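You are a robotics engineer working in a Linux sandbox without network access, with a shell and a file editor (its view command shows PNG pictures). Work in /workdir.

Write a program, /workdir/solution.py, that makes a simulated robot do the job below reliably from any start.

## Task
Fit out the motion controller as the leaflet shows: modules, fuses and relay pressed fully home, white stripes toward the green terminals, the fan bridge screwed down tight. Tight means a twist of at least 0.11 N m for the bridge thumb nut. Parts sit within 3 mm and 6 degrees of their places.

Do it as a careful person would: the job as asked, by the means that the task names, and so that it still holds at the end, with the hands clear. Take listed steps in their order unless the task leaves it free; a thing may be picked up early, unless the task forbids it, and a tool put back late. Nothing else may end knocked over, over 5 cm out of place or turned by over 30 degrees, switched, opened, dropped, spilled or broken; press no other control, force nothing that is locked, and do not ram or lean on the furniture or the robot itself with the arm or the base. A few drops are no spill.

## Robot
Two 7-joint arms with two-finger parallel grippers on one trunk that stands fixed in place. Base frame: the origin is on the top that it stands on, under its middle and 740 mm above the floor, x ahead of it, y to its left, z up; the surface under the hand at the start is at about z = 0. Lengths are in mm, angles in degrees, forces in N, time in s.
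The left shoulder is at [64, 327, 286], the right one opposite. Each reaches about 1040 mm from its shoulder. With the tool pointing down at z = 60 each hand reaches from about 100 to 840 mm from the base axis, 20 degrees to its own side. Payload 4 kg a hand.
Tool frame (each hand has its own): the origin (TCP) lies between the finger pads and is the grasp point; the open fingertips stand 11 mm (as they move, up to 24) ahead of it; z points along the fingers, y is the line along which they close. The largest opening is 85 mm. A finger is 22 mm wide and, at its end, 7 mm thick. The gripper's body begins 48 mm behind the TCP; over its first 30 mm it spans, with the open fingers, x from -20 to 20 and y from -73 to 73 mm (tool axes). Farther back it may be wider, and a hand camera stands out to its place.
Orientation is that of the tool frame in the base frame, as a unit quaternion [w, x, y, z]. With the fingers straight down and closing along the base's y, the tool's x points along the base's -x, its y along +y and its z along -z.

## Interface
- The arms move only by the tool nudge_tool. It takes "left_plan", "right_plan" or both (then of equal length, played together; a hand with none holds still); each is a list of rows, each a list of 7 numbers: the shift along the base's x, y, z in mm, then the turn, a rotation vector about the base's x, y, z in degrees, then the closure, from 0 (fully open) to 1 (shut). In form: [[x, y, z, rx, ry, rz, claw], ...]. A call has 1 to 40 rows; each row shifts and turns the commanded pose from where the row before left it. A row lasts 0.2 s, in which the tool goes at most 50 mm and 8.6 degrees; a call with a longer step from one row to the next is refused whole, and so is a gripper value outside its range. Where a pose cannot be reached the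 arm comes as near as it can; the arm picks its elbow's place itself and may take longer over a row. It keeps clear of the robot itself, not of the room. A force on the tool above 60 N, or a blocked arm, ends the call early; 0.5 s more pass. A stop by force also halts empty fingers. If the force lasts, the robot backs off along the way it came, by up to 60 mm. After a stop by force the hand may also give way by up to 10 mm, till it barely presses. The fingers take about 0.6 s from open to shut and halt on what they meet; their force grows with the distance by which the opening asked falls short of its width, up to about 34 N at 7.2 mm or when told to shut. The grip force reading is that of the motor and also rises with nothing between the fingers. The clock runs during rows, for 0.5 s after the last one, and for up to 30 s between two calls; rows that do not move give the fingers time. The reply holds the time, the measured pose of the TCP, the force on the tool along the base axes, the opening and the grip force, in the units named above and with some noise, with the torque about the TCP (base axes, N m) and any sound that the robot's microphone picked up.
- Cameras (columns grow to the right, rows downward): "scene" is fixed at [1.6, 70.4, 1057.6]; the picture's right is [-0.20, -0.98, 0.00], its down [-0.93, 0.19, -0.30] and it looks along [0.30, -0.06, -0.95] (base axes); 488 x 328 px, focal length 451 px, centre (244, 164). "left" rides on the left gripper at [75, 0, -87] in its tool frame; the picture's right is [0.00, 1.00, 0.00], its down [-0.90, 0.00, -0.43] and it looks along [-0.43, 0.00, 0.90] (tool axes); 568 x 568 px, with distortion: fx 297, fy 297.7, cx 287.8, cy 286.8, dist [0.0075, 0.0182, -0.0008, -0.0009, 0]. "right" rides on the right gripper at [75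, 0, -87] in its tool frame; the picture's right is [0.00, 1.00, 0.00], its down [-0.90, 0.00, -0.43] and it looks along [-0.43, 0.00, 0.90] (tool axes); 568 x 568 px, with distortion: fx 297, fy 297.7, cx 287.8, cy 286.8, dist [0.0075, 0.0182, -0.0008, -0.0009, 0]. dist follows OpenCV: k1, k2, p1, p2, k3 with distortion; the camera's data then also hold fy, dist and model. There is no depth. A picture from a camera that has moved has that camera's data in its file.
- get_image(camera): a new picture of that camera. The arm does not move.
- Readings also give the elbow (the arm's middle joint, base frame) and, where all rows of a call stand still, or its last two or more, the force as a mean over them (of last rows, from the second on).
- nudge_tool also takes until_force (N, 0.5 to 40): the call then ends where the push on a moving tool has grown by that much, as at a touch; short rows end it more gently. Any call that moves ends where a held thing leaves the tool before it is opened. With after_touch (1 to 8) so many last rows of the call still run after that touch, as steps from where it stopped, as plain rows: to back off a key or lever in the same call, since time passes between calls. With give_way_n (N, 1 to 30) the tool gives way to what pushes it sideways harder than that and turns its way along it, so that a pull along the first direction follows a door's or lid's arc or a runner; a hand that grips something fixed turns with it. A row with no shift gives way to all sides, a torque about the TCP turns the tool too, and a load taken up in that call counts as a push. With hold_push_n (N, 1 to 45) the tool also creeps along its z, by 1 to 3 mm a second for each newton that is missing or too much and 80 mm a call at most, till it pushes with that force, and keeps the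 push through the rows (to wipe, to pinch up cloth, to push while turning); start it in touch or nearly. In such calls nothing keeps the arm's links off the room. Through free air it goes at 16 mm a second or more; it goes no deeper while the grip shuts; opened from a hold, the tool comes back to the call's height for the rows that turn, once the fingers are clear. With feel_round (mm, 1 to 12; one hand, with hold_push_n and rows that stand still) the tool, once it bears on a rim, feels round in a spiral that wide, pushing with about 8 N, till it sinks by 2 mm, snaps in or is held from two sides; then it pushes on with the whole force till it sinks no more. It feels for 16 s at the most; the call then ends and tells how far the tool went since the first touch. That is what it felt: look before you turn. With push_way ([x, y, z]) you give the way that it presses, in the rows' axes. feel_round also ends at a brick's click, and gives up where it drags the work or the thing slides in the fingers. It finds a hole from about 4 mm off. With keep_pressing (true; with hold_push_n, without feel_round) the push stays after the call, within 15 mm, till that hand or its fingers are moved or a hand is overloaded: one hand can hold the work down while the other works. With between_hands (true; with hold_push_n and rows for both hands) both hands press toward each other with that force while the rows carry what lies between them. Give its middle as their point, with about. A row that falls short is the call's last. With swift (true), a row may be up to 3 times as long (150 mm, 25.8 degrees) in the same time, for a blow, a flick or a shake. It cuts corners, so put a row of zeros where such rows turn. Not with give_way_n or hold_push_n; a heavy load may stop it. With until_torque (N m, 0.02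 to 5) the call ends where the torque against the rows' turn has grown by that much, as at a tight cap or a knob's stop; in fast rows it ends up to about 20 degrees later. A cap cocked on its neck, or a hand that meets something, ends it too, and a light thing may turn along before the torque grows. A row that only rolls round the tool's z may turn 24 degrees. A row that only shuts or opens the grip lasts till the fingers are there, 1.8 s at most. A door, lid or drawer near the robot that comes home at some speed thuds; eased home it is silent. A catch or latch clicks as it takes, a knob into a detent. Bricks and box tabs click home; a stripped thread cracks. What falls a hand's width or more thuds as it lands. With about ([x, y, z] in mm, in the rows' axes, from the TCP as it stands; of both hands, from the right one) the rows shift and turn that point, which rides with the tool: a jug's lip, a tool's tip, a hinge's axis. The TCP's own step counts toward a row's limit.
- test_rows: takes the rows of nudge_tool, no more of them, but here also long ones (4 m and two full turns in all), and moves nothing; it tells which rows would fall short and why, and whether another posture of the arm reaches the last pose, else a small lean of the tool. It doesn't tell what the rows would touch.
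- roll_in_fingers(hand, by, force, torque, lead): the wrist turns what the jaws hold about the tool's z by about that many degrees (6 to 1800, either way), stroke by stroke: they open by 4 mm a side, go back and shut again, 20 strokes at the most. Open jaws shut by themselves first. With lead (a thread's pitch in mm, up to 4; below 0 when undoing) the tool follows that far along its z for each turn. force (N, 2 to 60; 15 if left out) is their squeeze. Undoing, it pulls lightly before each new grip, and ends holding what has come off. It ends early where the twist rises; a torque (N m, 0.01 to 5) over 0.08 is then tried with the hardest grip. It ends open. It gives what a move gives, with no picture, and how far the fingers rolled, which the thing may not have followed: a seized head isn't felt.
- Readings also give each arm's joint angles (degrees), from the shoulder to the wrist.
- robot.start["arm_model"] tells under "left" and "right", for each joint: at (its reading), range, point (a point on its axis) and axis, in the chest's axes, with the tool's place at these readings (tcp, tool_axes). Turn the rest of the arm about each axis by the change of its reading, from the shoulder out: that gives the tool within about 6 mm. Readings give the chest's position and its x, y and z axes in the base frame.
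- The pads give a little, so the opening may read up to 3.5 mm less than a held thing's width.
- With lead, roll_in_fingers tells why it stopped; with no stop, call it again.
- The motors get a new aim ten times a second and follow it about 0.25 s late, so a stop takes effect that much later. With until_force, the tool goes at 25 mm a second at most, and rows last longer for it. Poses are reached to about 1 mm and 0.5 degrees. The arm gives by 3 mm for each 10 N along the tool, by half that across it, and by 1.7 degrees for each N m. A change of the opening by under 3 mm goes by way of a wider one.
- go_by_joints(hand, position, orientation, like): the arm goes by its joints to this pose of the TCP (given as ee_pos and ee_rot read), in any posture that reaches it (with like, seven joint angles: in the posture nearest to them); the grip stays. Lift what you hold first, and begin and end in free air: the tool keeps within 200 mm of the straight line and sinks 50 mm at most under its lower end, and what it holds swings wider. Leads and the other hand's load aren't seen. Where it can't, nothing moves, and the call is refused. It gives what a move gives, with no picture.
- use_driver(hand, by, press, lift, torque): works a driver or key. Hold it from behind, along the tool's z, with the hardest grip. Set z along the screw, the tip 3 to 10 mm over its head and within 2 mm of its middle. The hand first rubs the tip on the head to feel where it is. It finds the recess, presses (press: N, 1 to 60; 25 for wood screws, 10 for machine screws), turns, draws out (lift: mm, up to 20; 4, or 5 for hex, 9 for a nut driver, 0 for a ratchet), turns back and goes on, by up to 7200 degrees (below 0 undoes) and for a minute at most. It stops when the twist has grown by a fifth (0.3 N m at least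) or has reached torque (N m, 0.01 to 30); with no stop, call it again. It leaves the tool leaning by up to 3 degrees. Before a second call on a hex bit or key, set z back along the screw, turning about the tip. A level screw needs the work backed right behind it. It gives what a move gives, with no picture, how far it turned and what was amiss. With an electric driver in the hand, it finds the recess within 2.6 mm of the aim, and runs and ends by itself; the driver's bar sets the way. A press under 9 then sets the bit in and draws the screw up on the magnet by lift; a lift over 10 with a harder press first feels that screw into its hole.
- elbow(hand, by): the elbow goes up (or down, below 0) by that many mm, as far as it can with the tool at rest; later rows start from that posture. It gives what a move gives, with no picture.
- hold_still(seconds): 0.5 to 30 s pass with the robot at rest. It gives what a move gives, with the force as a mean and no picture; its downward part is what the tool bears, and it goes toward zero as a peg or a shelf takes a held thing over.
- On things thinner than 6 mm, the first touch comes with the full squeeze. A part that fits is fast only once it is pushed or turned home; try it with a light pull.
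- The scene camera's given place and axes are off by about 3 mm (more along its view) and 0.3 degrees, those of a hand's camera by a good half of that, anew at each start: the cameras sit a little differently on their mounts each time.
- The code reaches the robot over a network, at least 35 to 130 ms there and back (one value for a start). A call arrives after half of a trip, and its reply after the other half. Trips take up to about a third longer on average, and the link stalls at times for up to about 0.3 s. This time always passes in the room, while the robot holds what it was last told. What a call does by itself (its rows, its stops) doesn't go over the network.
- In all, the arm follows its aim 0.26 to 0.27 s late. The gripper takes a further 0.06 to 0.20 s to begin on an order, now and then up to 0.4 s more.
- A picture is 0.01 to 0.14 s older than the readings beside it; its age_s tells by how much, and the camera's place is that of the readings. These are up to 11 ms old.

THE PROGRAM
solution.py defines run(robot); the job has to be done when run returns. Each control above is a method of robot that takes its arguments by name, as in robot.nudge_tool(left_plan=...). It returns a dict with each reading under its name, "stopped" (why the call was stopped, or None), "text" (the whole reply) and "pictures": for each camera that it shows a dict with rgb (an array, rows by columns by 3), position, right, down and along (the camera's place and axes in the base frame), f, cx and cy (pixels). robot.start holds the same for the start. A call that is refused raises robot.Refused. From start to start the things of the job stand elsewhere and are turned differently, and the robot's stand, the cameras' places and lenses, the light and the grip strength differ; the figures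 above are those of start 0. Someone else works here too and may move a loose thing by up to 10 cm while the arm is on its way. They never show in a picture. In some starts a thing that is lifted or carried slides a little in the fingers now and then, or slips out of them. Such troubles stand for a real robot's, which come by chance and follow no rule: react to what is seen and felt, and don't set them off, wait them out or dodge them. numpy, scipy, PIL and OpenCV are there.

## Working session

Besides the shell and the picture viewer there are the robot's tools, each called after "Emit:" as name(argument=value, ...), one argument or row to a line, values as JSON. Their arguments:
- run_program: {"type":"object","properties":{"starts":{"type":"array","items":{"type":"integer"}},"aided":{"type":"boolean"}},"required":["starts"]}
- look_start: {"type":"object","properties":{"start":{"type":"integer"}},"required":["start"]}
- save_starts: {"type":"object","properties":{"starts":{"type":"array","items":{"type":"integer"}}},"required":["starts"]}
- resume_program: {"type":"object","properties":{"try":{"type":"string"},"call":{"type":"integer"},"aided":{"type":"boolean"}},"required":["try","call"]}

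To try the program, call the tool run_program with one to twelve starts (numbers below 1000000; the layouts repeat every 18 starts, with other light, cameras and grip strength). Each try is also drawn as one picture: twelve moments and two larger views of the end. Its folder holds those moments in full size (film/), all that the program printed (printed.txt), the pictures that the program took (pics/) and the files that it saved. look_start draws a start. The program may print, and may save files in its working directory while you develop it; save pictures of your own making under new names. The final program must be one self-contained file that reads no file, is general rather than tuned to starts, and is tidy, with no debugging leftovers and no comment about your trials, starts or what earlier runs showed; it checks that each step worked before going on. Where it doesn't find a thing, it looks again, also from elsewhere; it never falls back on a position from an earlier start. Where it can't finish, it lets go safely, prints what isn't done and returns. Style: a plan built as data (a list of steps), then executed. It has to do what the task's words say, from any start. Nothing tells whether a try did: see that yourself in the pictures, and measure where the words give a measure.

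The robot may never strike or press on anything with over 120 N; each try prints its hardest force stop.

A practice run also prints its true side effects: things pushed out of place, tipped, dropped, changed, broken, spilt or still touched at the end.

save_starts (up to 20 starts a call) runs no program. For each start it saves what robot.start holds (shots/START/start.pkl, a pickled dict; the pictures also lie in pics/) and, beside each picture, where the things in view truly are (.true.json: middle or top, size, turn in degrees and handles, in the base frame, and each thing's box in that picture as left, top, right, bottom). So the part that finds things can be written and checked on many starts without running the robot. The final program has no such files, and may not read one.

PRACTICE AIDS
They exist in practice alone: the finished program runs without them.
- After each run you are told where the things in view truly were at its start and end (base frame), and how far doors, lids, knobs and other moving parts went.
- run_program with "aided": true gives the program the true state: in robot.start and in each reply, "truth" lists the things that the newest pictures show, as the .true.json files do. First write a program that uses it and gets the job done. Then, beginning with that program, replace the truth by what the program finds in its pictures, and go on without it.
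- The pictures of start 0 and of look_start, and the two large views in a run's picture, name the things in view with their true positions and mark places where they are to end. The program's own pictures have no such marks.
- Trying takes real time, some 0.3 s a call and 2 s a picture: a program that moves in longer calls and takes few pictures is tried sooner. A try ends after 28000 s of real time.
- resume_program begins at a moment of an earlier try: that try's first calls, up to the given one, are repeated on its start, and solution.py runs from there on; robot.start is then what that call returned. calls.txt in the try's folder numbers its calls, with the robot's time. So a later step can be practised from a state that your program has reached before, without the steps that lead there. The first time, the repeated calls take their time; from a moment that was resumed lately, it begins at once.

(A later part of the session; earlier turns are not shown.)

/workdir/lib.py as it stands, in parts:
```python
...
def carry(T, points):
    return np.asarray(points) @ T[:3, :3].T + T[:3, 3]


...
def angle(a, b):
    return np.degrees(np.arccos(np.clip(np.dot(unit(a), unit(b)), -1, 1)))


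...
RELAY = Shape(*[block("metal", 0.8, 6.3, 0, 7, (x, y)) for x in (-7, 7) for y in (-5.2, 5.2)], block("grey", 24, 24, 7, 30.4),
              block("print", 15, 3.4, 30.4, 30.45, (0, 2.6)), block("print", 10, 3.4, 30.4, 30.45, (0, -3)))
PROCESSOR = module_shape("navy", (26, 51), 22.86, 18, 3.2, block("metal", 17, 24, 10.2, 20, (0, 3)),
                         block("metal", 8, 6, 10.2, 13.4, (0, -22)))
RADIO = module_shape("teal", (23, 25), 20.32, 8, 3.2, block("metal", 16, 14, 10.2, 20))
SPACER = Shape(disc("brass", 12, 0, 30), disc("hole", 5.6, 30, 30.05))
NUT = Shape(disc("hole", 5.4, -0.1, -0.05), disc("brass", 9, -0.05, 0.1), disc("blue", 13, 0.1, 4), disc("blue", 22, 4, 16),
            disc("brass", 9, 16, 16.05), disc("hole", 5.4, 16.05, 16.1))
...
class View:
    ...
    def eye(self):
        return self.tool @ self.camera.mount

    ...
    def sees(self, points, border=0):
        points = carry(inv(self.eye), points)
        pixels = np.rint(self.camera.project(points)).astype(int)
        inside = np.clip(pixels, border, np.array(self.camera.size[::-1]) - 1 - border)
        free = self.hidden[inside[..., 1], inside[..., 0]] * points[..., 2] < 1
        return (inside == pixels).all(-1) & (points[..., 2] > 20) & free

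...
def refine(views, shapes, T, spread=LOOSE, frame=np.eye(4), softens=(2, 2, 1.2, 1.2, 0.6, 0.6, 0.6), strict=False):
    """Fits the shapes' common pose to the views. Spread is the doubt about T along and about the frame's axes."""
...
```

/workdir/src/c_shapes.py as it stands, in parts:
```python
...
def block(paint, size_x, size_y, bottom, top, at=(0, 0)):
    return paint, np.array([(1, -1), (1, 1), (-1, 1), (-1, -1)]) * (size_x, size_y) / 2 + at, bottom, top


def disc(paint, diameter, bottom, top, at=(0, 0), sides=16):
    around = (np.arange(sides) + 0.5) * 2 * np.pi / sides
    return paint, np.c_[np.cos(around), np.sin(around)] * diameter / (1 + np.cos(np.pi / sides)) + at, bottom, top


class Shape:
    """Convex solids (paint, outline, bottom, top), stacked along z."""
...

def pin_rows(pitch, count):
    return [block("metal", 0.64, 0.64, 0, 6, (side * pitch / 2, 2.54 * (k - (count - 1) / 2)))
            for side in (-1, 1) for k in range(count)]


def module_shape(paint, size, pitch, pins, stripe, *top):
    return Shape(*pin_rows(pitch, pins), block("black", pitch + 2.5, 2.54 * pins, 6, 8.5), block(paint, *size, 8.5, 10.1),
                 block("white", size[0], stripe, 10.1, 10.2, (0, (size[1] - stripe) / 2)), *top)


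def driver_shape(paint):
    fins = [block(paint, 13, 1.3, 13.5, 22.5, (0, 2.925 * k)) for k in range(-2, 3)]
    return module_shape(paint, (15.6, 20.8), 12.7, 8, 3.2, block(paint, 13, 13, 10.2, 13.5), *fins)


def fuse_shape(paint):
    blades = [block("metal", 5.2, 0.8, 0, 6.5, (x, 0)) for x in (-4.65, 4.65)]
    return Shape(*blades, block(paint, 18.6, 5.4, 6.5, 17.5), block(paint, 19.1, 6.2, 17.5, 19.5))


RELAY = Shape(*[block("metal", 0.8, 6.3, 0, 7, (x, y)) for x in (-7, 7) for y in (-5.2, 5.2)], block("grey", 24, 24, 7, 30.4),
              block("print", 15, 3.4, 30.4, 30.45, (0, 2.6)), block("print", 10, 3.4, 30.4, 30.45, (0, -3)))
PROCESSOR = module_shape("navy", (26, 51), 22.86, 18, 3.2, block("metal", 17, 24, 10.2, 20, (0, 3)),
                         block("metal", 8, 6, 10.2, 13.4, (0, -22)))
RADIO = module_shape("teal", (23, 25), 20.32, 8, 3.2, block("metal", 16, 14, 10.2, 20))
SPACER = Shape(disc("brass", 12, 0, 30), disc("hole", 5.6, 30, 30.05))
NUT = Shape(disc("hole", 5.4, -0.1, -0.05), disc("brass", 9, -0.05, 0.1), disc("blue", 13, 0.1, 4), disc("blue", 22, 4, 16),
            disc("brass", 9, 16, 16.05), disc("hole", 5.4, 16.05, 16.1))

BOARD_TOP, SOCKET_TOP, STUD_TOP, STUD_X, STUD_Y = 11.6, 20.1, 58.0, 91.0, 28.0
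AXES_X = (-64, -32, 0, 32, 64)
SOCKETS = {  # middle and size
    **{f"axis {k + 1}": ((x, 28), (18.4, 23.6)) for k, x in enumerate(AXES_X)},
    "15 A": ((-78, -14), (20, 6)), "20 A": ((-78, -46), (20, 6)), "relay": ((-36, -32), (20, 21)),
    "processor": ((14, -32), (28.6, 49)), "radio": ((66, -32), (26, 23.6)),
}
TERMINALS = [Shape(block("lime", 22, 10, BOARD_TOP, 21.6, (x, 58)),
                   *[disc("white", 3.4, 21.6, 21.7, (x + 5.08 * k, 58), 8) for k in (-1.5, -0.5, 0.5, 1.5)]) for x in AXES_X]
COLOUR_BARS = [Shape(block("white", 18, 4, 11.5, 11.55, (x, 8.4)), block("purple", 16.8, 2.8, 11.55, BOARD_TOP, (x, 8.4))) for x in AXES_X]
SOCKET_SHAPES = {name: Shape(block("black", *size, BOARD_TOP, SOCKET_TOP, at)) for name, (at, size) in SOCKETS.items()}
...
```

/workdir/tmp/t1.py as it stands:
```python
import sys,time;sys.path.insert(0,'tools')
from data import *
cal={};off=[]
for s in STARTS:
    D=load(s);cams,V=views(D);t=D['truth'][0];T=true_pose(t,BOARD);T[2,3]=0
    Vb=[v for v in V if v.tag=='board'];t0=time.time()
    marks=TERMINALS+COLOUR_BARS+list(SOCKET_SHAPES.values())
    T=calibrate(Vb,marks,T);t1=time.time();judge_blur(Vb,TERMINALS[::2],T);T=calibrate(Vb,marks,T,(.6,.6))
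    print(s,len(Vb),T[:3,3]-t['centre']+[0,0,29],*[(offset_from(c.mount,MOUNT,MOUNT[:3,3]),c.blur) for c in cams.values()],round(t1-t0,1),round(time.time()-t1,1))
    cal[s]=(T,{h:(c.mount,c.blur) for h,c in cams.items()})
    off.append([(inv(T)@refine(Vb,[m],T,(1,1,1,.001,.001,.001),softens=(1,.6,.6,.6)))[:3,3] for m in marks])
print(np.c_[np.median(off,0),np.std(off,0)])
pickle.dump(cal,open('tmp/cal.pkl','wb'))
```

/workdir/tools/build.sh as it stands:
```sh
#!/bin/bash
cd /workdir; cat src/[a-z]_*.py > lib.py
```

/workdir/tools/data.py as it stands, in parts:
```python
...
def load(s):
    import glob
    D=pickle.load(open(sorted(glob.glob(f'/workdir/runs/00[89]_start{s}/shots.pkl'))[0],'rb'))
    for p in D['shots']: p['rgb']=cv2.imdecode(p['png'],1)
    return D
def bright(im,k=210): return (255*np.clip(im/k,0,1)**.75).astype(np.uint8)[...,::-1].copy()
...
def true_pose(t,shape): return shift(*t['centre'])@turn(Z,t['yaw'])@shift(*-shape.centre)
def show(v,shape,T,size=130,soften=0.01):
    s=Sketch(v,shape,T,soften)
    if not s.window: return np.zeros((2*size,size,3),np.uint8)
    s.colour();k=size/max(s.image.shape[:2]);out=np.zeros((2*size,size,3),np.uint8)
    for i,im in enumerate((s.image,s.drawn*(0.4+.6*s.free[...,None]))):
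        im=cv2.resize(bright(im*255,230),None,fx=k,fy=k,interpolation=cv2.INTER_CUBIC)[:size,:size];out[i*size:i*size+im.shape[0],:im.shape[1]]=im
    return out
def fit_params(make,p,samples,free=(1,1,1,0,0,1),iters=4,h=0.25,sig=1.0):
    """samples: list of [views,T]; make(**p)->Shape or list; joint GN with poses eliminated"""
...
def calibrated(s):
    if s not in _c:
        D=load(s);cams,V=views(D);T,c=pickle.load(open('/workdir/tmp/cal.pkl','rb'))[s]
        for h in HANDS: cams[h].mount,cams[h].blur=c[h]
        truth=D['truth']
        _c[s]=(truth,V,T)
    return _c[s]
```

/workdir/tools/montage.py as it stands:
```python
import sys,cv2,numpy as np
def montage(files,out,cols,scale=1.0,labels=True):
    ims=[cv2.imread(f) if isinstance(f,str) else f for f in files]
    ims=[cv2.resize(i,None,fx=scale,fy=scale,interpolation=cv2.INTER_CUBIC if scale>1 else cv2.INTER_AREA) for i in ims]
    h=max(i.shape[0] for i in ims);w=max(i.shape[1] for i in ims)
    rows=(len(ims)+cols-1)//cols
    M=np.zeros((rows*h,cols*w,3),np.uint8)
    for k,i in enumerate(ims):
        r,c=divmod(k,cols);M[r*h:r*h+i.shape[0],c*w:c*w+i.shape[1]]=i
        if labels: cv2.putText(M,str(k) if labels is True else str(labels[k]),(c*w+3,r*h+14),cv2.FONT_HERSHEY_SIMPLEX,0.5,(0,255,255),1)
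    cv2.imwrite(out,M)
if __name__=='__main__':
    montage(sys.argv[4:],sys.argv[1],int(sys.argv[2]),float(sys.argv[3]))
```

View /workdir/start0/pics/000_scene.png

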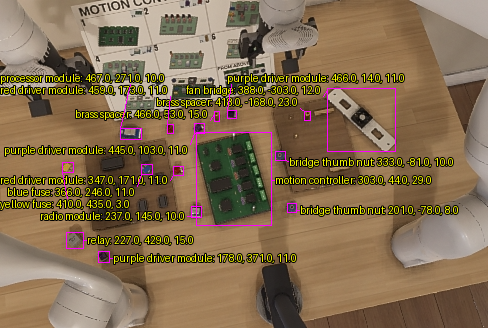

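```bash
cd /workdir && ls runs runs/008_start0 | head -50; cat tmp/t2.py; python3 -c "
import pickle
D=pickle.load(open('runs/008_start0/shots.pkl','rb'))
for t in D['truth']: print(t)
print([ (p['tag'],p['hand']) for p in D['shots']])
"
```

```text
runs:
002_start1
003_start0
004_start0
005_start0
006_start0
006_start1
007_start1
007_start10
007_start12
008_start0
008_start10
008_start12
008_start13
008_start16
008_start17
008_start2
008_start3
008_start4
008_start5
008_start6
008_start9

runs/008_start0:
calls.txt
film
film.png
pics
printed.txt
shots.pkl
solution.py
import sys,time;sys.path.insert(0,'tools')
from data import *
S=[]
for s in (0,4,10,3):
    truth,V,T=calibrated(s);S.append([[v for v in V if v.tag=='board'],T])
no=(0,0,0,0,0,0)
fit_params(lambda w,d,z,y,D,p,sy:Shape(block("lime",w,d,BOARD_TOP,z,(0,y)),*[disc("white",D,z,z+.1,(p*k,sy),8) for k in(-1.5,-.5,.5,1.5)]),dict(w=22,d=10,z=21.6,y=58,D=3.4,p=5.08,sy=58),S,no)
fit_params(lambda w,d,w2,d2,z,y:Shape(block("white",w,d,z-.1,z-.05,(0,y)),block("purple",w2,d2,z-.05,z,(0,y))),dict(w=18,d=4,w2=16.8,d2=2.8,z=11.6,y=8.4),S,no,h=.15)
for n in('axis 3','15 A','20 A','relay','processor','radio'):
    (x,y),(w,d)=SOCKETS[n];print(n,end=' ')
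    fit_params(lambda w,d,x,y,z:Shape(block("black",w,d,BOARD_TOP,z,(x,y))),dict(w=w,d=d,x=x,y=y,z=20.1),S,no)
fit_params(lambda w,d,z,W,D,Z:Shape(block("black",W,D,0,Z),block("green",w,d,Z,z)),dict(w=200,d=132,z=11.6,W=204,D=136,Z=10),[[s[0][::3],s[1]] for s in S],no,h=.4,iters=3)
ims=[]
for s in S[:2]:
  for v in s[0][:6]:
    for x in (-91,91): ims.append(show(v,Shape(disc('metal',5,45,58,(x,28))),s[1],110)[:110])
montage(ims,'tmp/m.png',12,1,False)
{'name': 'motion controller', 'centre': [303.0, 44.0, 29.0], 'size': [204.0, 136.0, 58.0], 'yaw': -177.0, 'tilt': 0, 'foot_top_z': [0.0, 58.0]}
{'name': 'brass spacer', 'centre': [466.0, 53.0, 15.0], 'size': [12.0, 12.0, 30.0], 'yaw': -88.0, 'tilt': 0, 'foot_top_z': [0.0, 30.0]}
{'name': 'brass spacer', 'centre': [418.0, -168.0, 23.0], 'size': [12.0, 12.0, 30.0], 'yaw': -166.0, 'tilt': 0, 'foot_top_z': [8.0, 38.0]}
{'name': 'fan bridge', 'centre': [388.0, -303.0, 12.0], 'size': [204.0, 44.0, 15.0], 'yaw': -148.0, 'tilt': 4, 'foot_top_z': [0.0, 25.0]}
{'name': 'red driver module', 'centre': [347.0, 171.0, 11.0], 'size': [16.0, 21.0, 22.0], 'yaw': -174.0, 'tilt': 0, 'foot_top_z': [0.0, 23.0]}
{'name': 'purple driver module', 'centre': [445.0, 103.0, 11.0], 'size': [16.0, 21.0, 22.0], 'yaw': -149.0, 'tilt': 0, 'foot_top_z': [0.0, 23.0]}
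{'name': 'red driver module', 'centre': [459.0, 173.0, 11.0], 'size': [16.0, 21.0, 22.0], 'yaw': -95.0, 'tilt': 0, 'foot_top_z': [0.0, 23.0]}
{'name': 'purple driver module', 'centre': [178.0, 371.0, 11.0], 'size': [16.0, 21.0, 22.0], 'yaw': 111.0, 'tilt': 0, 'foot_top_z': [0.0, 23.0]}
{'name': 'purple driver module', 'centre': [466.0, 14.0, 11.0], 'size': [16.0, 21.0, 22.0], 'yaw': 164.0, 'tilt': 0, 'foot_top_z': [0.0, 23.0]}
{'name': 'blue fuse', 'centre': [366.0, 246.0, 11.0], 'size': [19.0, 6.0, 20.0], 'yaw': -56.0, 'tilt': 87, 'foot_top_z': [7.0, 14.0]}
{'name': 'yellow fuse', 'centre': [410.0, 435.0, 3.0], 'size': [19.0, 6.0, 20.0], 'yaw': 139.0, 'tilt': 87, 'foot_top_z': [-1.0, 6.0]}
{'name': 'relay', 'centre': [227.0, 429.0, 15.0], 'size': [24.0, 24.0, 30.0], 'yaw': -58.0, 'tilt': 0, 'foot_top_z': [0.0, 31.0]}
{'name': 'processor module', 'centre': [467.0, 271.0, 10.0], 'size': [26.0, 51.0, 20.0], 'yaw': 165.0, 'tilt': 0, 'foot_top_z': [0.0, 20.0]}
{'name': 'radio module', 'centre': [237.0, 145.0, 10.0], 'size': [23.0, 25.0, 20.0], 'yaw': 73.0, 'tilt': 0, 'foot_top_z': [0.0, 20.0]}
{'name': 'bridge thumb nut', 'centre': [201.0, -78.0, 8.0], 'size': [22.0, 22.0, 16.0], 'yaw': 173.0, 'tilt': 0, 'foot_top_z': [0.0, 16.0]}
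{'name': 'bridge thumb nut', 'centre': [333.0, -81.0, 10.0], 'size': [22.0, 22.0, 16.0], 'yaw': -20.0, 'tilt': 17, 'foot_top_z': [-2.0, 21.0]}
[('survey', 'left'), ('survey', 'left'), ('survey', 'left'), ('survey', 'left'), ('survey', 'left'), ('survey', 'left'), ('board', 'left'), ('board', 'left'), ('board', 'left'), ('board', 'left'), ('brass spacer|466,53', 'left'), ('brass spacer|466,53', 'left'), ('red driver module|347,171', 'left'), ('red driver module|347,171', 'left'), ('purple driver module|445,103', 'left'), ('purple driver module|445,103', 'left'), ('red driver module|459,173', 'left'), ('red driver module|459,173', 'left'), ('purple driver module|466,14', 'left'), ('purple driver module|466,14', 'left'), ('blue fuse|366,246', 'left'), ('blue fuse|366,246', 'left'), ('yellow fuse|410,435', 'left'), ('yellow fuse|410,435', 'left'), ('relay|227,429', 'left'), ('relay|227,429', 'left'), ('processor module|467,271', 'left'), ('processor module|467,271', 'left'), ('bridge thumb nut|201,-78', 'left'), ('bridge thumb nut|201,-78', 'left'), ('survey', 'right'), ('survey', 'right'), ('survey', 'right'), ('survey', 'right'), ('survey', 'right'), ('survey', 'right'), ('board', 'right'), ('board', 'right'), ('board', 'right'), ('board', 'right'), ('brass spacer|418,-168', 'right'), ('brass spacer|418,-168', 'right'), ('fan bridge|388,-303', 'right'), ('fan bridge|388,-303', 'right'), ('purple driver module|178,371', 'right'), ('purple driver module|178,371', 'right'), ('radio module|237,145', 'right'), ('radio module|237,145', 'right'), ('bridge thumb nut|333,-81', 'right'), ('bridge thumb nut|333,-81', 'right')]
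```

```bash
cd /workdir && cat > tmp/v.py <<'E'
import sys;sys.path.insert(0,'tools')
from data import *
D=load(0)
S=D['shots']
montage([bright(S[k]['rgb']) for k in (0,1,2,6,20,21)],'tmp/m.png',3,1,True)
E
OMP_NUM_THREADS=1 python3 tmp/v.py
```

```text
(no output)
```

View /workdir/tmp/m.png

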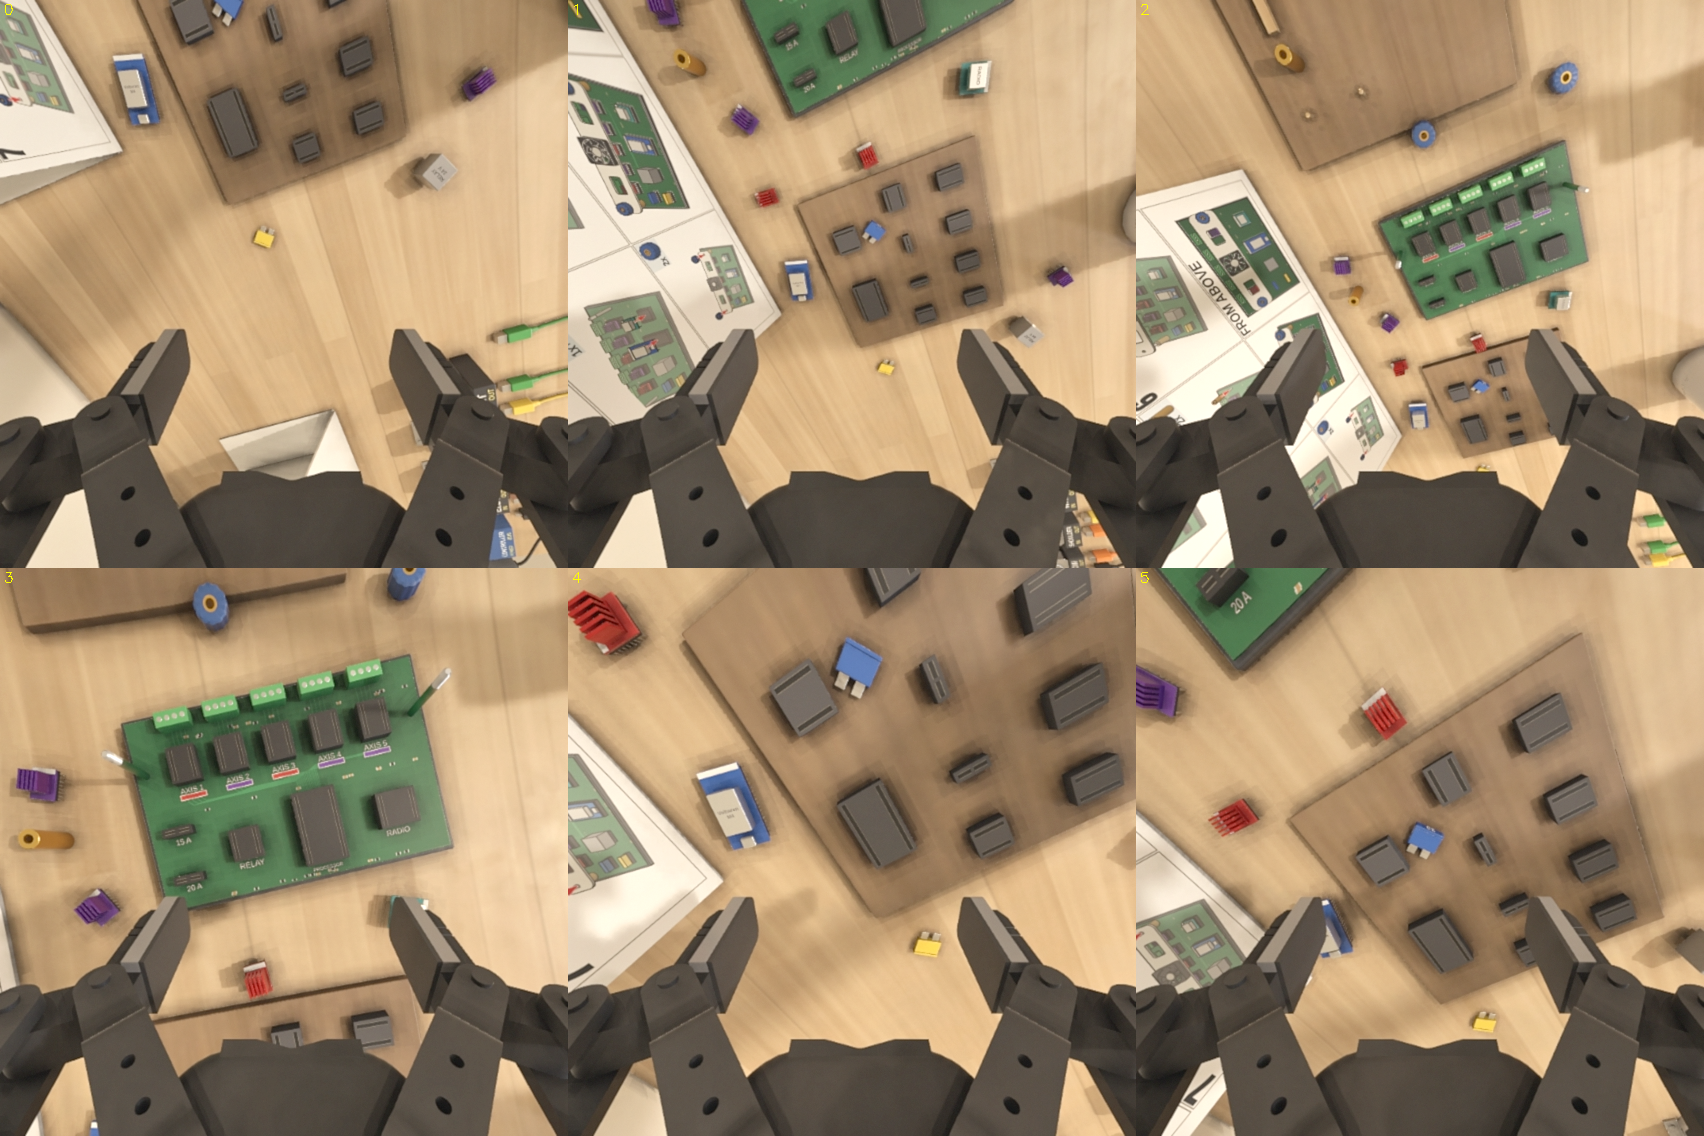

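```bash
cd /workdir && python3 - <<'E'
import re
p='src/c_shapes.py';s=open(p).read()
s=s.replace('''((x, 28), (18.4, 23.6))''','''((x, 28), (18.6, 23.9))''').replace('(20, 6)','(19.5, 6)').replace('(28.6, 49)','(28.6, 48.7)').replace('(26, 23.6)','(25.8, 23.5)')
s=s.replace('x + 5.08 * k, 58','x + 5 * k, 58')
s=s.replace('''block("white", 18, 4, 11.5, 11.55, (x, 8.4)), block("purple", 16.8, 2.8, 11.55, BOARD_TOP, (x, 8.4))''','''block("white", 18.3, 3.7, 12.1, 12.15, (x, 8.3)), block("purple", 16.6, 2.2, 12.15, 12.2, (x, 8.3))''')
open(p,'w').write(s)
E
tools/build.sh; OMP_NUM_THREADS=1 python3 tmp/t1.py
```

```text
0 8 [-0.1   0.05 -0.24] (array([ 1.1 , -0.74, -3.76, -0.06, -0.01,  0.02]), 0.4) (array([ 1.35,  1.95, -2.17, -0.27, -0.19,  0.12]), 0.4) 6.0 1.5
2 8 [-0.12  0.01 -0.07] (array([-0.31,  0.35,  1.44,  0.09,  0.09, -0.22]), 0.4) (array([ 0.33, -1.42,  1.05, -0.15, -0.1 , -0.05]), 0.7) 6.8 1.5
3 8 [-0.16 -0.47  0.24] (array([-1.  ,  1.95,  2.16, -0.11,  0.06,  0.17]), 0.4) (array([-1.5 ,  1.19,  0.76, -0.11, -0.  ,  0.03]), 0.4) 6.3 1.5
4 8 [-0.2  -0.   -0.14] (array([ 0.76,  0.5 , -0.23,  0.07, -0.26,  0.23]), 0.7) (array([ 0.23,  0.35, -0.22,  0.14,  0.02,  0.35]), 0.4) 7.4 1.8
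5 8 [-0.18  0.09 -0.1 ] (array([ 0.99,  0.8 , -2.49, -0.03,  0.02, -0.2 ]), 0.7) (array([-0.55, -0.15,  3.46, -0.01,  0.18, -0.08]), 0.7) 6.3 1.6
6 8 [-0.12  0.41  0.17] (array([ 0.36,  0.02, -4.27, -0.1 , -0.  , -0.18]), 0.7) (array([ 0.06, -0.62,  2.27, -0.02, -0.08,  0.23]), 0.7) 7.2 1.7
9 8 [0.14 0.33 0.08] (array([ 1.25,  0.  , -0.46, -0.06,  0.07,  0.29]), 0.4) (array([-0.39,  0.74, -1.06,  0.1 , -0.05,  0.18]), 0.7) 7.1 1.6
10 8 [-0.11 -0.09  0.08] (array([-0.13,  0.77,  2.17, -0.23,  0.05, -0.06]), 0.4) (array([-0.64, -1.23, -3.76,  0.04, -0.06,  0.14]), 0.4) 8.6 1.6
12 8 [-0.21 -0.07  0.08] (array([ 0.78,  0.13, -0.73,  0.12,  0.01,  0.12]), 0.4) (array([-1.1 ,  0.78, -0.06,  0.07,  0.01,  0.13]), 1.0) 7.7 2.1
13 8 [-0.4  -0.34 -0.01] (array([ 1.96,  0.06, -1.15, -0.04, -0.05, -0.12]), 0.7) (array([0.92, 0.84, 0.64, 0.08, 0.01, 0.03]), 0.4) 6.9 1.5
16 8 [-0.05  0.14  0.03] (array([-1.48, -0.93, -0.56, -0.12,  0.2 , -0.02]), 0.4) (array([ 1.34,  0.67, -0.79,  0.12, -0.05, -0.2 ]), 0.4) 7.9 2.0
17 8 [0.06 0.33 0.08] (array([-2.32, -0.75, -0.58,  0.17,  0.04, -0.17]), 0.4) (array([-0.72,  0.3 , -0.91, -0.05,  0.04, -0.04]), 0.7) 6.9 1.6
[[ 0.06 -0.01  0.21  0.05  0.05  0.19]
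 [ 0.04 -0.01  0.19  0.02  0.04  0.16]
 [ 0.   -0.02  0.15  0.04  0.03  0.1 ]
 [-0.03 -0.03  0.18  0.05  0.04  0.11]
 [-0.02 -0.01  0.19  0.05  0.05  0.15]
 [ 0.01 -0.02  0.21  0.06  0.05  0.1 ]
 [ 0.06 -0.    0.2   0.07  0.05  0.1 ]
 [ 0.01 -0.01  0.21  0.04  0.04  0.09]
 [ 0.1  -0.04  0.13  0.05  0.03  0.09]
 [-0.03 -0.05  0.17  0.06  0.03  0.14]
 [ 0.08 -0.19  0.09  0.04  0.06  0.11]
 [ 0.04 -0.19  0.06  0.04  0.07  0.15]
 [ 0.01 -0.19 -0.01  0.04  0.06  0.21]
 [ 0.02 -0.19  0.07  0.06  0.04  0.12]
 [-0.03 -0.14 -0.04  0.08  0.04  0.1 ]
 [-0.03 -0.02  0.04  0.07  0.06  0.19]
 [-0.03  0.04  0.02  0.09  0.09  0.3 ]
 [-0.05 -0.04 -0.4   0.1   0.07  0.24]
 [ 0.04  0.02 -0.19  0.05  0.07  0.24]
 [-0.04  0.05 -0.1   0.09  0.06  0.22]]
```

```bash
cd /workdir && cat > tmp/t3.py <<'E'
import sys,time;sys.path.insert(0,'tools')
from data import *
SH={'red driver module':driver_shape('red'),'purple driver module':driver_shape('purple'),'relay':RELAY,'processor module':PROCESSOR,'radio module':RADIO,'brass spacer':SPACER,'bridge thumb nut':NUT}
rows={}
for s in (0,4,10,3,5):
    truth,V,T=calibrated(s)
    for t in truth:
        if t['name'] in SH and t['tilt']==0:
            vs=[v for v in V if v.tag==t['name']+'|%d,%d'%tuple(t['centre'][:2])]
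            if not vs: continue
            sh=SH[t['name']];P=refine(vs,[sh],true_pose(t,sh),(3,3,.01,.01,.01,5))
            rows.setdefault(t['name'],[]).append(show(vs[0],sh,P,140))
ims=[]
for n in rows: ims+=(rows[n]+[np.zeros((280,140,3),np.uint8)]*3)[:3]
montage(ims,'tmp/m.png',9,1,False)
E
OMP_NUM_THREADS=1 python3 tmp/t3.py
```

```text
(no output)
```

View /workdir/tmp/m.png

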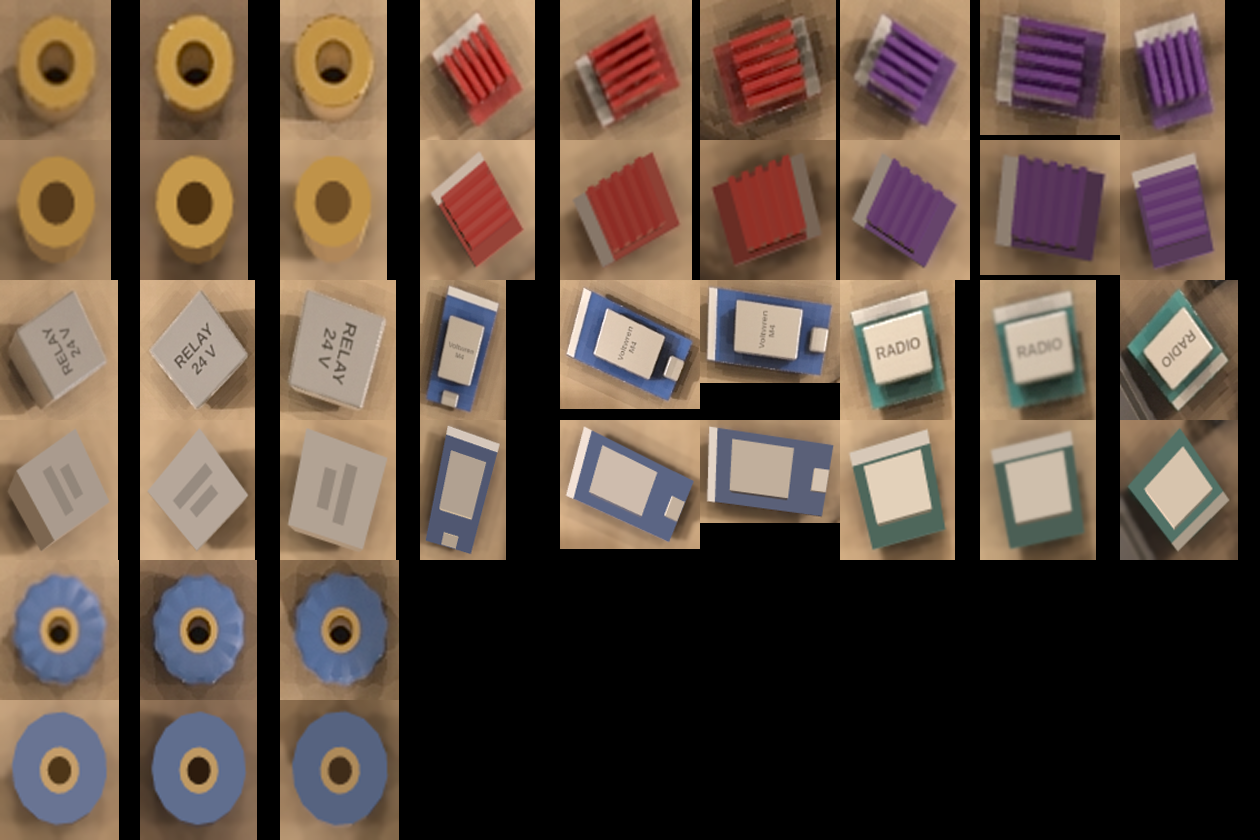

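```bash
cd /workdir && cat > tmp/t4.py <<'E'
import sys,time;sys.path.insert(0,'tools')
from data import *
SH={'red driver module':driver_shape('red'),'purple driver module':driver_shape('purple'),'relay':RELAY,'processor module':PROCESSOR,'radio module':RADIO,'brass spacer':SPACER,'bridge thumb nut':NUT}
def samples(name,n=6):
    out=[]
    for s in (0,4,10,3,5,13,16,2):
        truth,V,T=calibrated(s)
        for t in truth:
            if t['name']==name and t['tilt']==0:
                vs=[v for v in V if v.tag==t['name']+'|%d,%d'%tuple(t['centre'][:2])]
                if not vs: continue
                sh=SH[t['name']];P=true_pose(t,sh);P[2,3]=t['foot_top_z'][0]
                P=refine(vs,[sh],P,(3,3,.01,.01,.01,5))
                more=[v for v in V if v not in vs and v.sees(P[:3,3],30) and np.linalg.norm(v.eye[:3,3]-P[:3,3])<260][:2]
                out.append([vs+more,P])
        if len(out)>=n: break
    return out[:n]
fr=(1,1,0,0,0,1)
def mod(paint,w,d,z,st,pitch,n,*top):
    return Shape(*pin_rows(pitch,n),block('black',pitch+2.5,2.54*n,6,z-1.6),block(paint,w,d,z-1.6,z),block('white',w,st,z,z+.1,(0,(d-st)/2)),*top)
which=sys.argv[1]
if which=='a':
  for c in('red','purple'):
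    fit_params(lambda w,d,z,st,hw,hd,hy,ft,top,fb:mod(c,w,d,z,st,12.7,8,block(c,hw,hd,z+.1,fb,(0,hy)),*[block(c,ft,hd,fb,top,(k*(hw-ft)/4,hy)) for k in range(-2,3)]),dict(w=15.6,d=20.8,z=10.1,st=3.2,hw=13,hd=13,hy=0,ft=1.3,top=22.5,fb=13.5),samples(c+' driver module'),fr,h=.2)
  fit_params(lambda w,d,top,a,b,y1,y2:Shape(block('grey',w,d,7,top),block('print',a,3.4,top,top+.05,(0,y1)),block('print',b,3.4,top,top+.05,(0,y2))),dict(w=24,d=24,top=30.4,a=17,b=11,y1=2.6,y2=-3),samples('relay'),fr)
else:
  fit_params(lambda w,d,z,st,cw,cd,cy,top,uw,ud,uy,ut:mod('navy',w,d,z,st,22.86,18,block('metal',cw,cd,z+.1,top,(0,cy)),block('metal',uw,ud,z+.1,ut,(0,uy))),dict(w=26,d=51,z=10.1,st=3.2,cw=17,cd=24,cy=3,top=20,uw=8,ud=6,uy=-22,ut=13.4),samples('processor module'),fr)
  fit_params(lambda w,d,z,st,cw,cd,cy,top:mod('teal',w,d,z,st,20.32,8,block('metal',cw,cd,z+.1,top,(0,cy))),dict(w=23,d=25,z=10.1,st=3.2,cw=16,cd=14,cy=0,top=20),samples('radio module'),fr)
  fit_params(lambda D,d,top:Shape(disc('brass',D,0,top),disc('hole',d,top,top+.05)),dict(D=12,d=5.6,top=30),samples('brass spacer'),(1,1,0,0,0,0))
  fit_params(lambda D,b,d,top,c:Shape(disc('blue',13,0,c),disc('blue',D,c,top),disc('brass',b,top,top+.05),disc('hole',d,top+.05,top+.1)),dict(D=22,b=9,d=5.4,top=16,c=4),samples('bridge thumb nut'),(1,1,0,0,0,0))
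E
export OMP_NUM_THREADS=1; (python3 tmp/t4.py a > tmp/a.txt & python3 tmp/t4.py b > tmp/b.txt; wait); cat tmp/a.txt tmp/b.txt
```

```text
{'w': 14.95, 'd': 20.6, 'z': 9.78, 'st': 3.06, 'hw': 12.05, 'hd': 12.76, 'hy': 0.03, 'ft': 1.26, 'top': 22.04, 'fb': 14.04} last 0.1
{'w': 14.99, 'd': 20.69, 'z': 10.21, 'st': 3.14, 'hw': 12.24, 'hd': 12.85, 'hy': -0.0, 'ft': 1.36, 'top': 22.11, 'fb': 13.38} last 0.08
{'w': 23.61, 'd': 23.4, 'top': 30.2, 'a': 15.46, 'b': 9.18, 'y1': 2.64, 'y2': -2.67} last 0.22
{'w': 25.13, 'd': 50.27, 'z': 10.46, 'st': 3.28, 'cw': 16.89, 'cd': 24.05, 'cy': 1.07, 'top': 18.86, 'uw': 8.22, 'ud': 6.34, 'uy': -22.04, 'ut': 13.32} last 0.32
{'w': 22.25, 'd': 24.69, 'z': 10.55, 'st': 3.17, 'cw': 16.84, 'cd': 14.08, 'cy': -0.13, 'top': 19.17} last 0.1
{'D': 12.14, 'd': 5.71, 'top': 29.59} last 0.04
{'D': 21.02, 'b': 8.85, 'd': 5.49, 'top': 15.81, 'c': 4.54} last 0.13
```

```bash
cd /workdir && cat > tmp/t5.py <<'E'
import sys,time;sys.path.insert(0,'tools')
from data import *
ims=[]
for s in (0,4,10,3,5,13):
    truth,V,T=calibrated(s)
    for t in truth:
        if 'fan bridge'==t['name']:
            vs=[v for v in V if v.tag==t['name']+'|%d,%d'%tuple(t['centre'][:2])]
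            print(s,t)
            if vs: ims.append(bright(vs[0].rgb)[:400])
montage(ims,'tmp/m.png',3,1,True)
E
OMP_NUM_THREADS=1 python3 tmp/t5.py
```

```text
0 {'name': 'fan bridge', 'centre': [388.0, -303.0, 12.0], 'size': [204.0, 44.0, 15.0], 'yaw': -148.0, 'tilt': 4, 'foot_top_z': [0.0, 25.0]}
4 {'name': 'fan bridge', 'centre': [420.0, -560.0, 19.0], 'size': [204.0, 44.0, 15.0], 'yaw': -22.0, 'tilt': 17, 'foot_top_z': [-1.0, 39.0]}
10 {'name': 'fan bridge', 'centre': [288.0, -348.0, 18.0], 'size': [204.0, 44.0, 15.0], 'yaw': -85.0, 'tilt': 12, 'foot_top_z': [-1.0, 36.0]}
3 {'name': 'fan bridge', 'centre': [375.0, -502.0, 14.0], 'size': [204.0, 44.0, 15.0], 'yaw': 90.0, 'tilt': 3, 'foot_top_z': [0.0, 27.0]}
5 {'name': 'fan bridge', 'centre': [263.0, -377.0, 13.0], 'size': [204.0, 44.0, 15.0], 'yaw': 167.0, 'tilt': 5, 'foot_top_z': [0.0, 26.0]}
13 {'name': 'fan bridge', 'centre': [292.0, -350.0, 17.0], 'size': [204.0, 44.0, 15.0], 'yaw': -64.0, 'tilt': 6, 'foot_top_z': [0.0, 35.0]}
```

View /workdir/tmp/m.png

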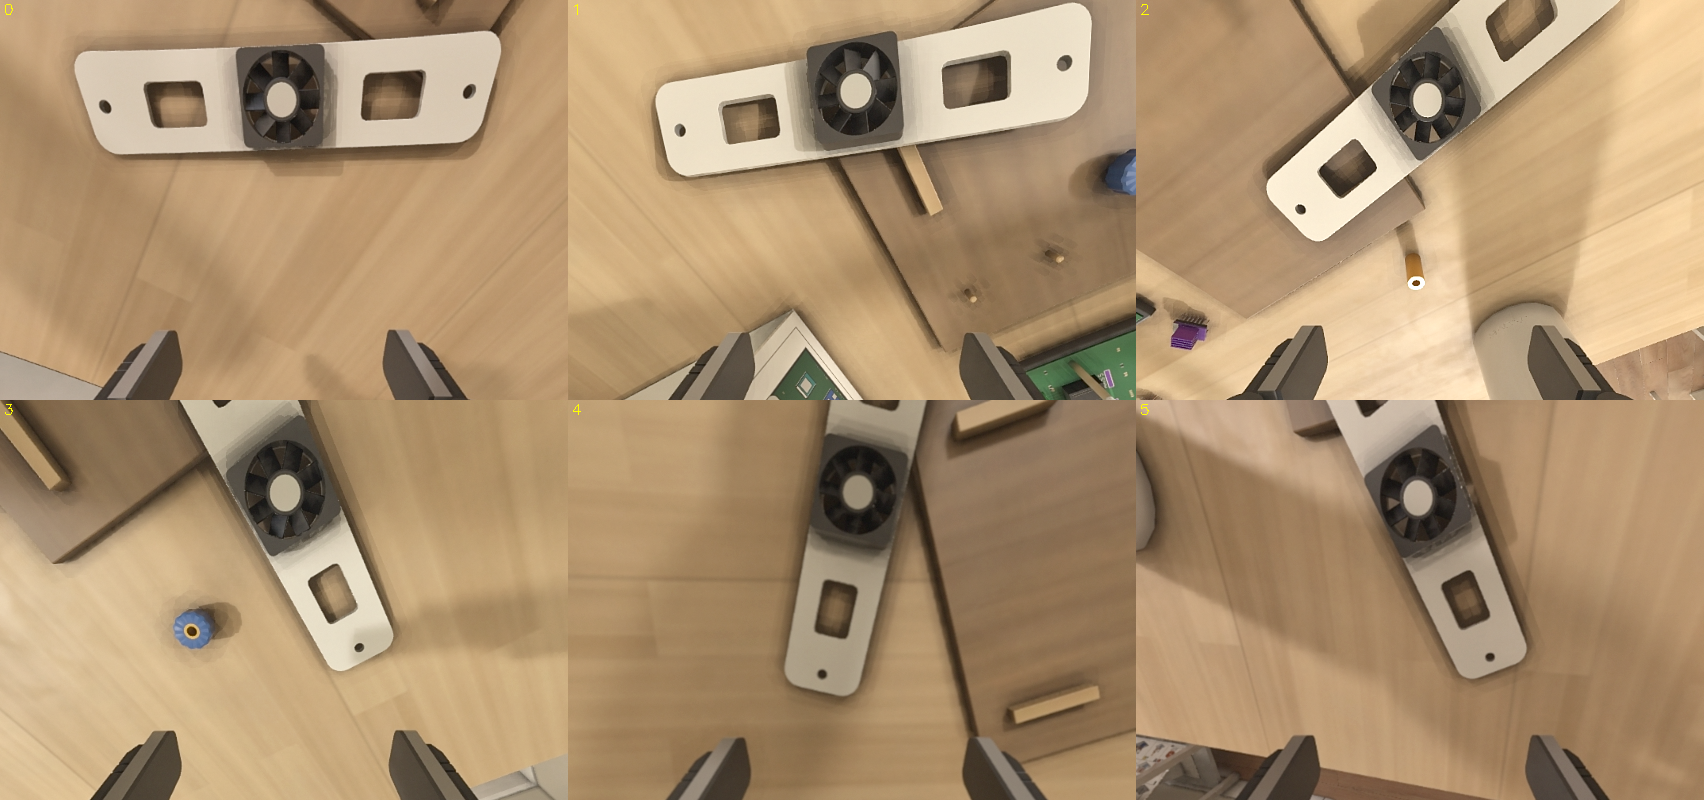

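```bash
cd /workdir && python3 - <<'E'
p='src/c_shapes.py';s=open(p).read()
a=s.index('def pin_rows');b=s.index('BOARD_TOP, SOCKET_TOP')
s=s[:a]+'''def pin_rows(pitch, count):
    return [block("metal", 0.64, 0.64, 0, 6, (side * pitch / 2, 2.54 * (k - (count - 1) / 2)))
            for side in (-1, 1) for k in range(count)]


def module_shape(paint, size, pitch, pins, *top):
    return Shape(*pin_rows(pitch, pins), block("black", pitch + 2.3, 2.54 * pins, 6, 8.5), block(paint, *size, 8.5, 10.1),
                 block("white", size[0], 3.1, 10.1, 10.3, (0, (size[1] - 3.1) / 2)), *top)


def driver_shape(paint):
    fins = [block(paint, 1.3, 12.9, 13.5, 22.1, (2.7 * k, 0)) for k in range(-2, 3)]
    return module_shape(paint, (15.1, 20.6), 12.7, 8, block(paint, 12.1, 12.9, 10.3, 13.5), *fins)


def fuse_shape(paint):
    blades = [block("metal", 5.2, 0.8, 0, 6.5, (x, 0)) for x in (-4.65, 4.65)]
    return Shape(*blades, block(paint, 18.6, 5.4, 6.5, 17.5), block(paint, 19.1, 6.2, 17.5, 19.5))


RELAY = Shape(*[block("metal", 0.8, 6.3, 0, 7, (x, y)) for x in (-7, 7) for y in (-5.2, 5.2)], block("grey", 23.8, 23.8, 7, 30.2),
              block("print", 15.5, 3.4, 30.2, 30.25, (0, 2.65)), block("print", 9.2, 3.4, 30.2, 30.25, (0, -2.65)))
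PROCESSOR = module_shape("navy", (25.3, 50.4), 22.86, 18, block("metal", 17, 24, 10.3, 19, (0, 1)),
                         block("metal", 8.2, 6.3, 10.3, 13.3, (0, -22)))
RADIO = module_shape("teal", (22.5, 24.8), 20.32, 8, block("metal", 17, 14, 10.3, 19.1))
SPACER = Shape(disc("hole", 5.7, -0.05, 0), disc("brass", 12, 0, 29.9), disc("hole", 5.7, 29.9, 29.95))
NUT = Shape(disc("hole", 5.4, -0.1, -0.05), disc("brass", 9, -0.05, 0.1), disc("blue", 13, 0.1, 4.4), disc("blue", 21.2, 4.4, 15.9),
            disc("brass", 8.9, 15.9, 15.95), disc("hole", 5.5, 15.95, 16))

'''+s[b:]
s=s.replace('''def disc(paint''','''def rounded(paint, size_x, size_y, radius, bottom, top, at=(0, 0)):
    around = np.radians(90 * np.arange(4)[:, None] + (0, 30, 60, 90))
    middles = np.array([(1, 1), (-1, 1), (-1, -1), (1, -1)])[:, None] * (size_x / 2 - radius, size_y / 2 - radius)
    return paint, (middles + radius * np.stack([np.cos(around), np.sin(around)], 2)).reshape(-1, 2) + at, bottom, top


def disc(paint''')
open(p,'w').write(s)
E
tools/build.sh
cat > tmp/t6.py <<'E'
import sys,time;sys.path.insert(0,'tools')
from data import *
def mk(L,W,r,t,f,top,hub,wx,ww,wd,hx,hd,fd):
    return Shape(rounded('white',L,W,r,0,t),*[rounded('walnut',ww,wd,3,t,t+.05,(k*wx,0)) for k in(-1,1)],*[disc('hole',hd,t,t+.05,(k*hx,0)) for k in(-1,1)],
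      rounded('black',f,f,4,t+.05,top),disc('black',fd,top,top+.05),disc('white',hub,top+.05,top+.1))
p=dict(L=204,W=44,r=8,t=4,f=40,top=15,hub=14,wx=52,ww=28,wd=20,hx=91,hd=6,fd=36)
sh=mk(**p);S=[];ims=[]
if sys.argv[1]=='a':
  for s in (0,4,3,5):
    truth,V,T=calibrated(s)
    for t in truth:
        if 'fan bridge'==t['name']:
            vs=[v for v in V if v.tag==t['name']+'|%d,%d'%tuple(t['centre'][:2])]
            P=true_pose(t,sh)
            more=[v for v in V if v not in vs and v.sees(P[:3,3],30)][:2]
            P=refine(more+vs,[sh],P,softens=(5,5,5,4,4,3,3,3,2,2,2,1,1,1,.6));print(t['centre'],carry(P,sh.centre),t['tilt'],angle(P[:3,2],Z))
            S.append([vs+more,P])
  p=fit_params(mk,p,S,(1,1,1,1,1,1),iters=4,h=.3,sig=2)
  montage([show(v,mk(**p),P,300) for vs,P in S for v in vs[:1]],'tmp/m.png',4,1,False)
else:
  S=[]
  for s in (0,4,3,5,10,13):
    truth,V,T=calibrated(s);S.append([[v for v in V if v.tag=='board'],T])
  for sx in(-1,1):
    fit_params(lambda x,y,d,top,b:Shape(disc('metal',d,b,top,(sx*x,y))),dict(x=91,y=28,d=5,top=58,b=46),S,(0,)*6,iters=6,h=.25,sig=2)
  montage([show(v,Shape(disc('metal',5,30,58,(x,28))),s[1],150)[:150] for s in S[:3] for v in s[0][::2] for x in(-91,91)],'tmp/m2.png',8,1,False)
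E
export OMP_NUM_THREADS=1; (python3 tmp/t6.py a > tmp/a.txt 2>&1 & python3 tmp/t6.py b > tmp/b.txt 2>&1; wait); cat tmp/a.txt tmp/b.txt; python3 tools/montage.py tmp/m3.png 1 1 tmp/m.png tmp/m2.png
```

```text
[388.0, -303.0, 12.0] [ 387.69 -302.68   11.21] 4 3.213582149159938
[420.0, -560.0, 19.0] [ 419.08 -559.86   19.26] 17 18.60256560303065
[375.0, -502.0, 14.0] [ 374.28 -501.82   13.15] 3 2.7965390831005377
[263.0, -377.0, 13.0] [ 262.61 -376.26   12.81] 5 4.4794671467687355
{'L': 203.97, 'W': 43.46, 'r': 9.0, 't': 3.74, 'f': 41.08, 'top': 14.75, 'hub': 14.21, 'wx': 54.76, 'ww': 29.45, 'wd': 19.56, 'hx': 92.03, 'hd': 5.48, 'fd': 36.99} last 0.28
{'x': 91.41, 'y': 28.04, 'd': 4.34, 'top': 58.03, 'b': 46.42} last 0.03
{'x': 91.52, 'y': 27.99, 'd': 4.07, 'top': 58.12, 'b': 46.11} last 0.06
```

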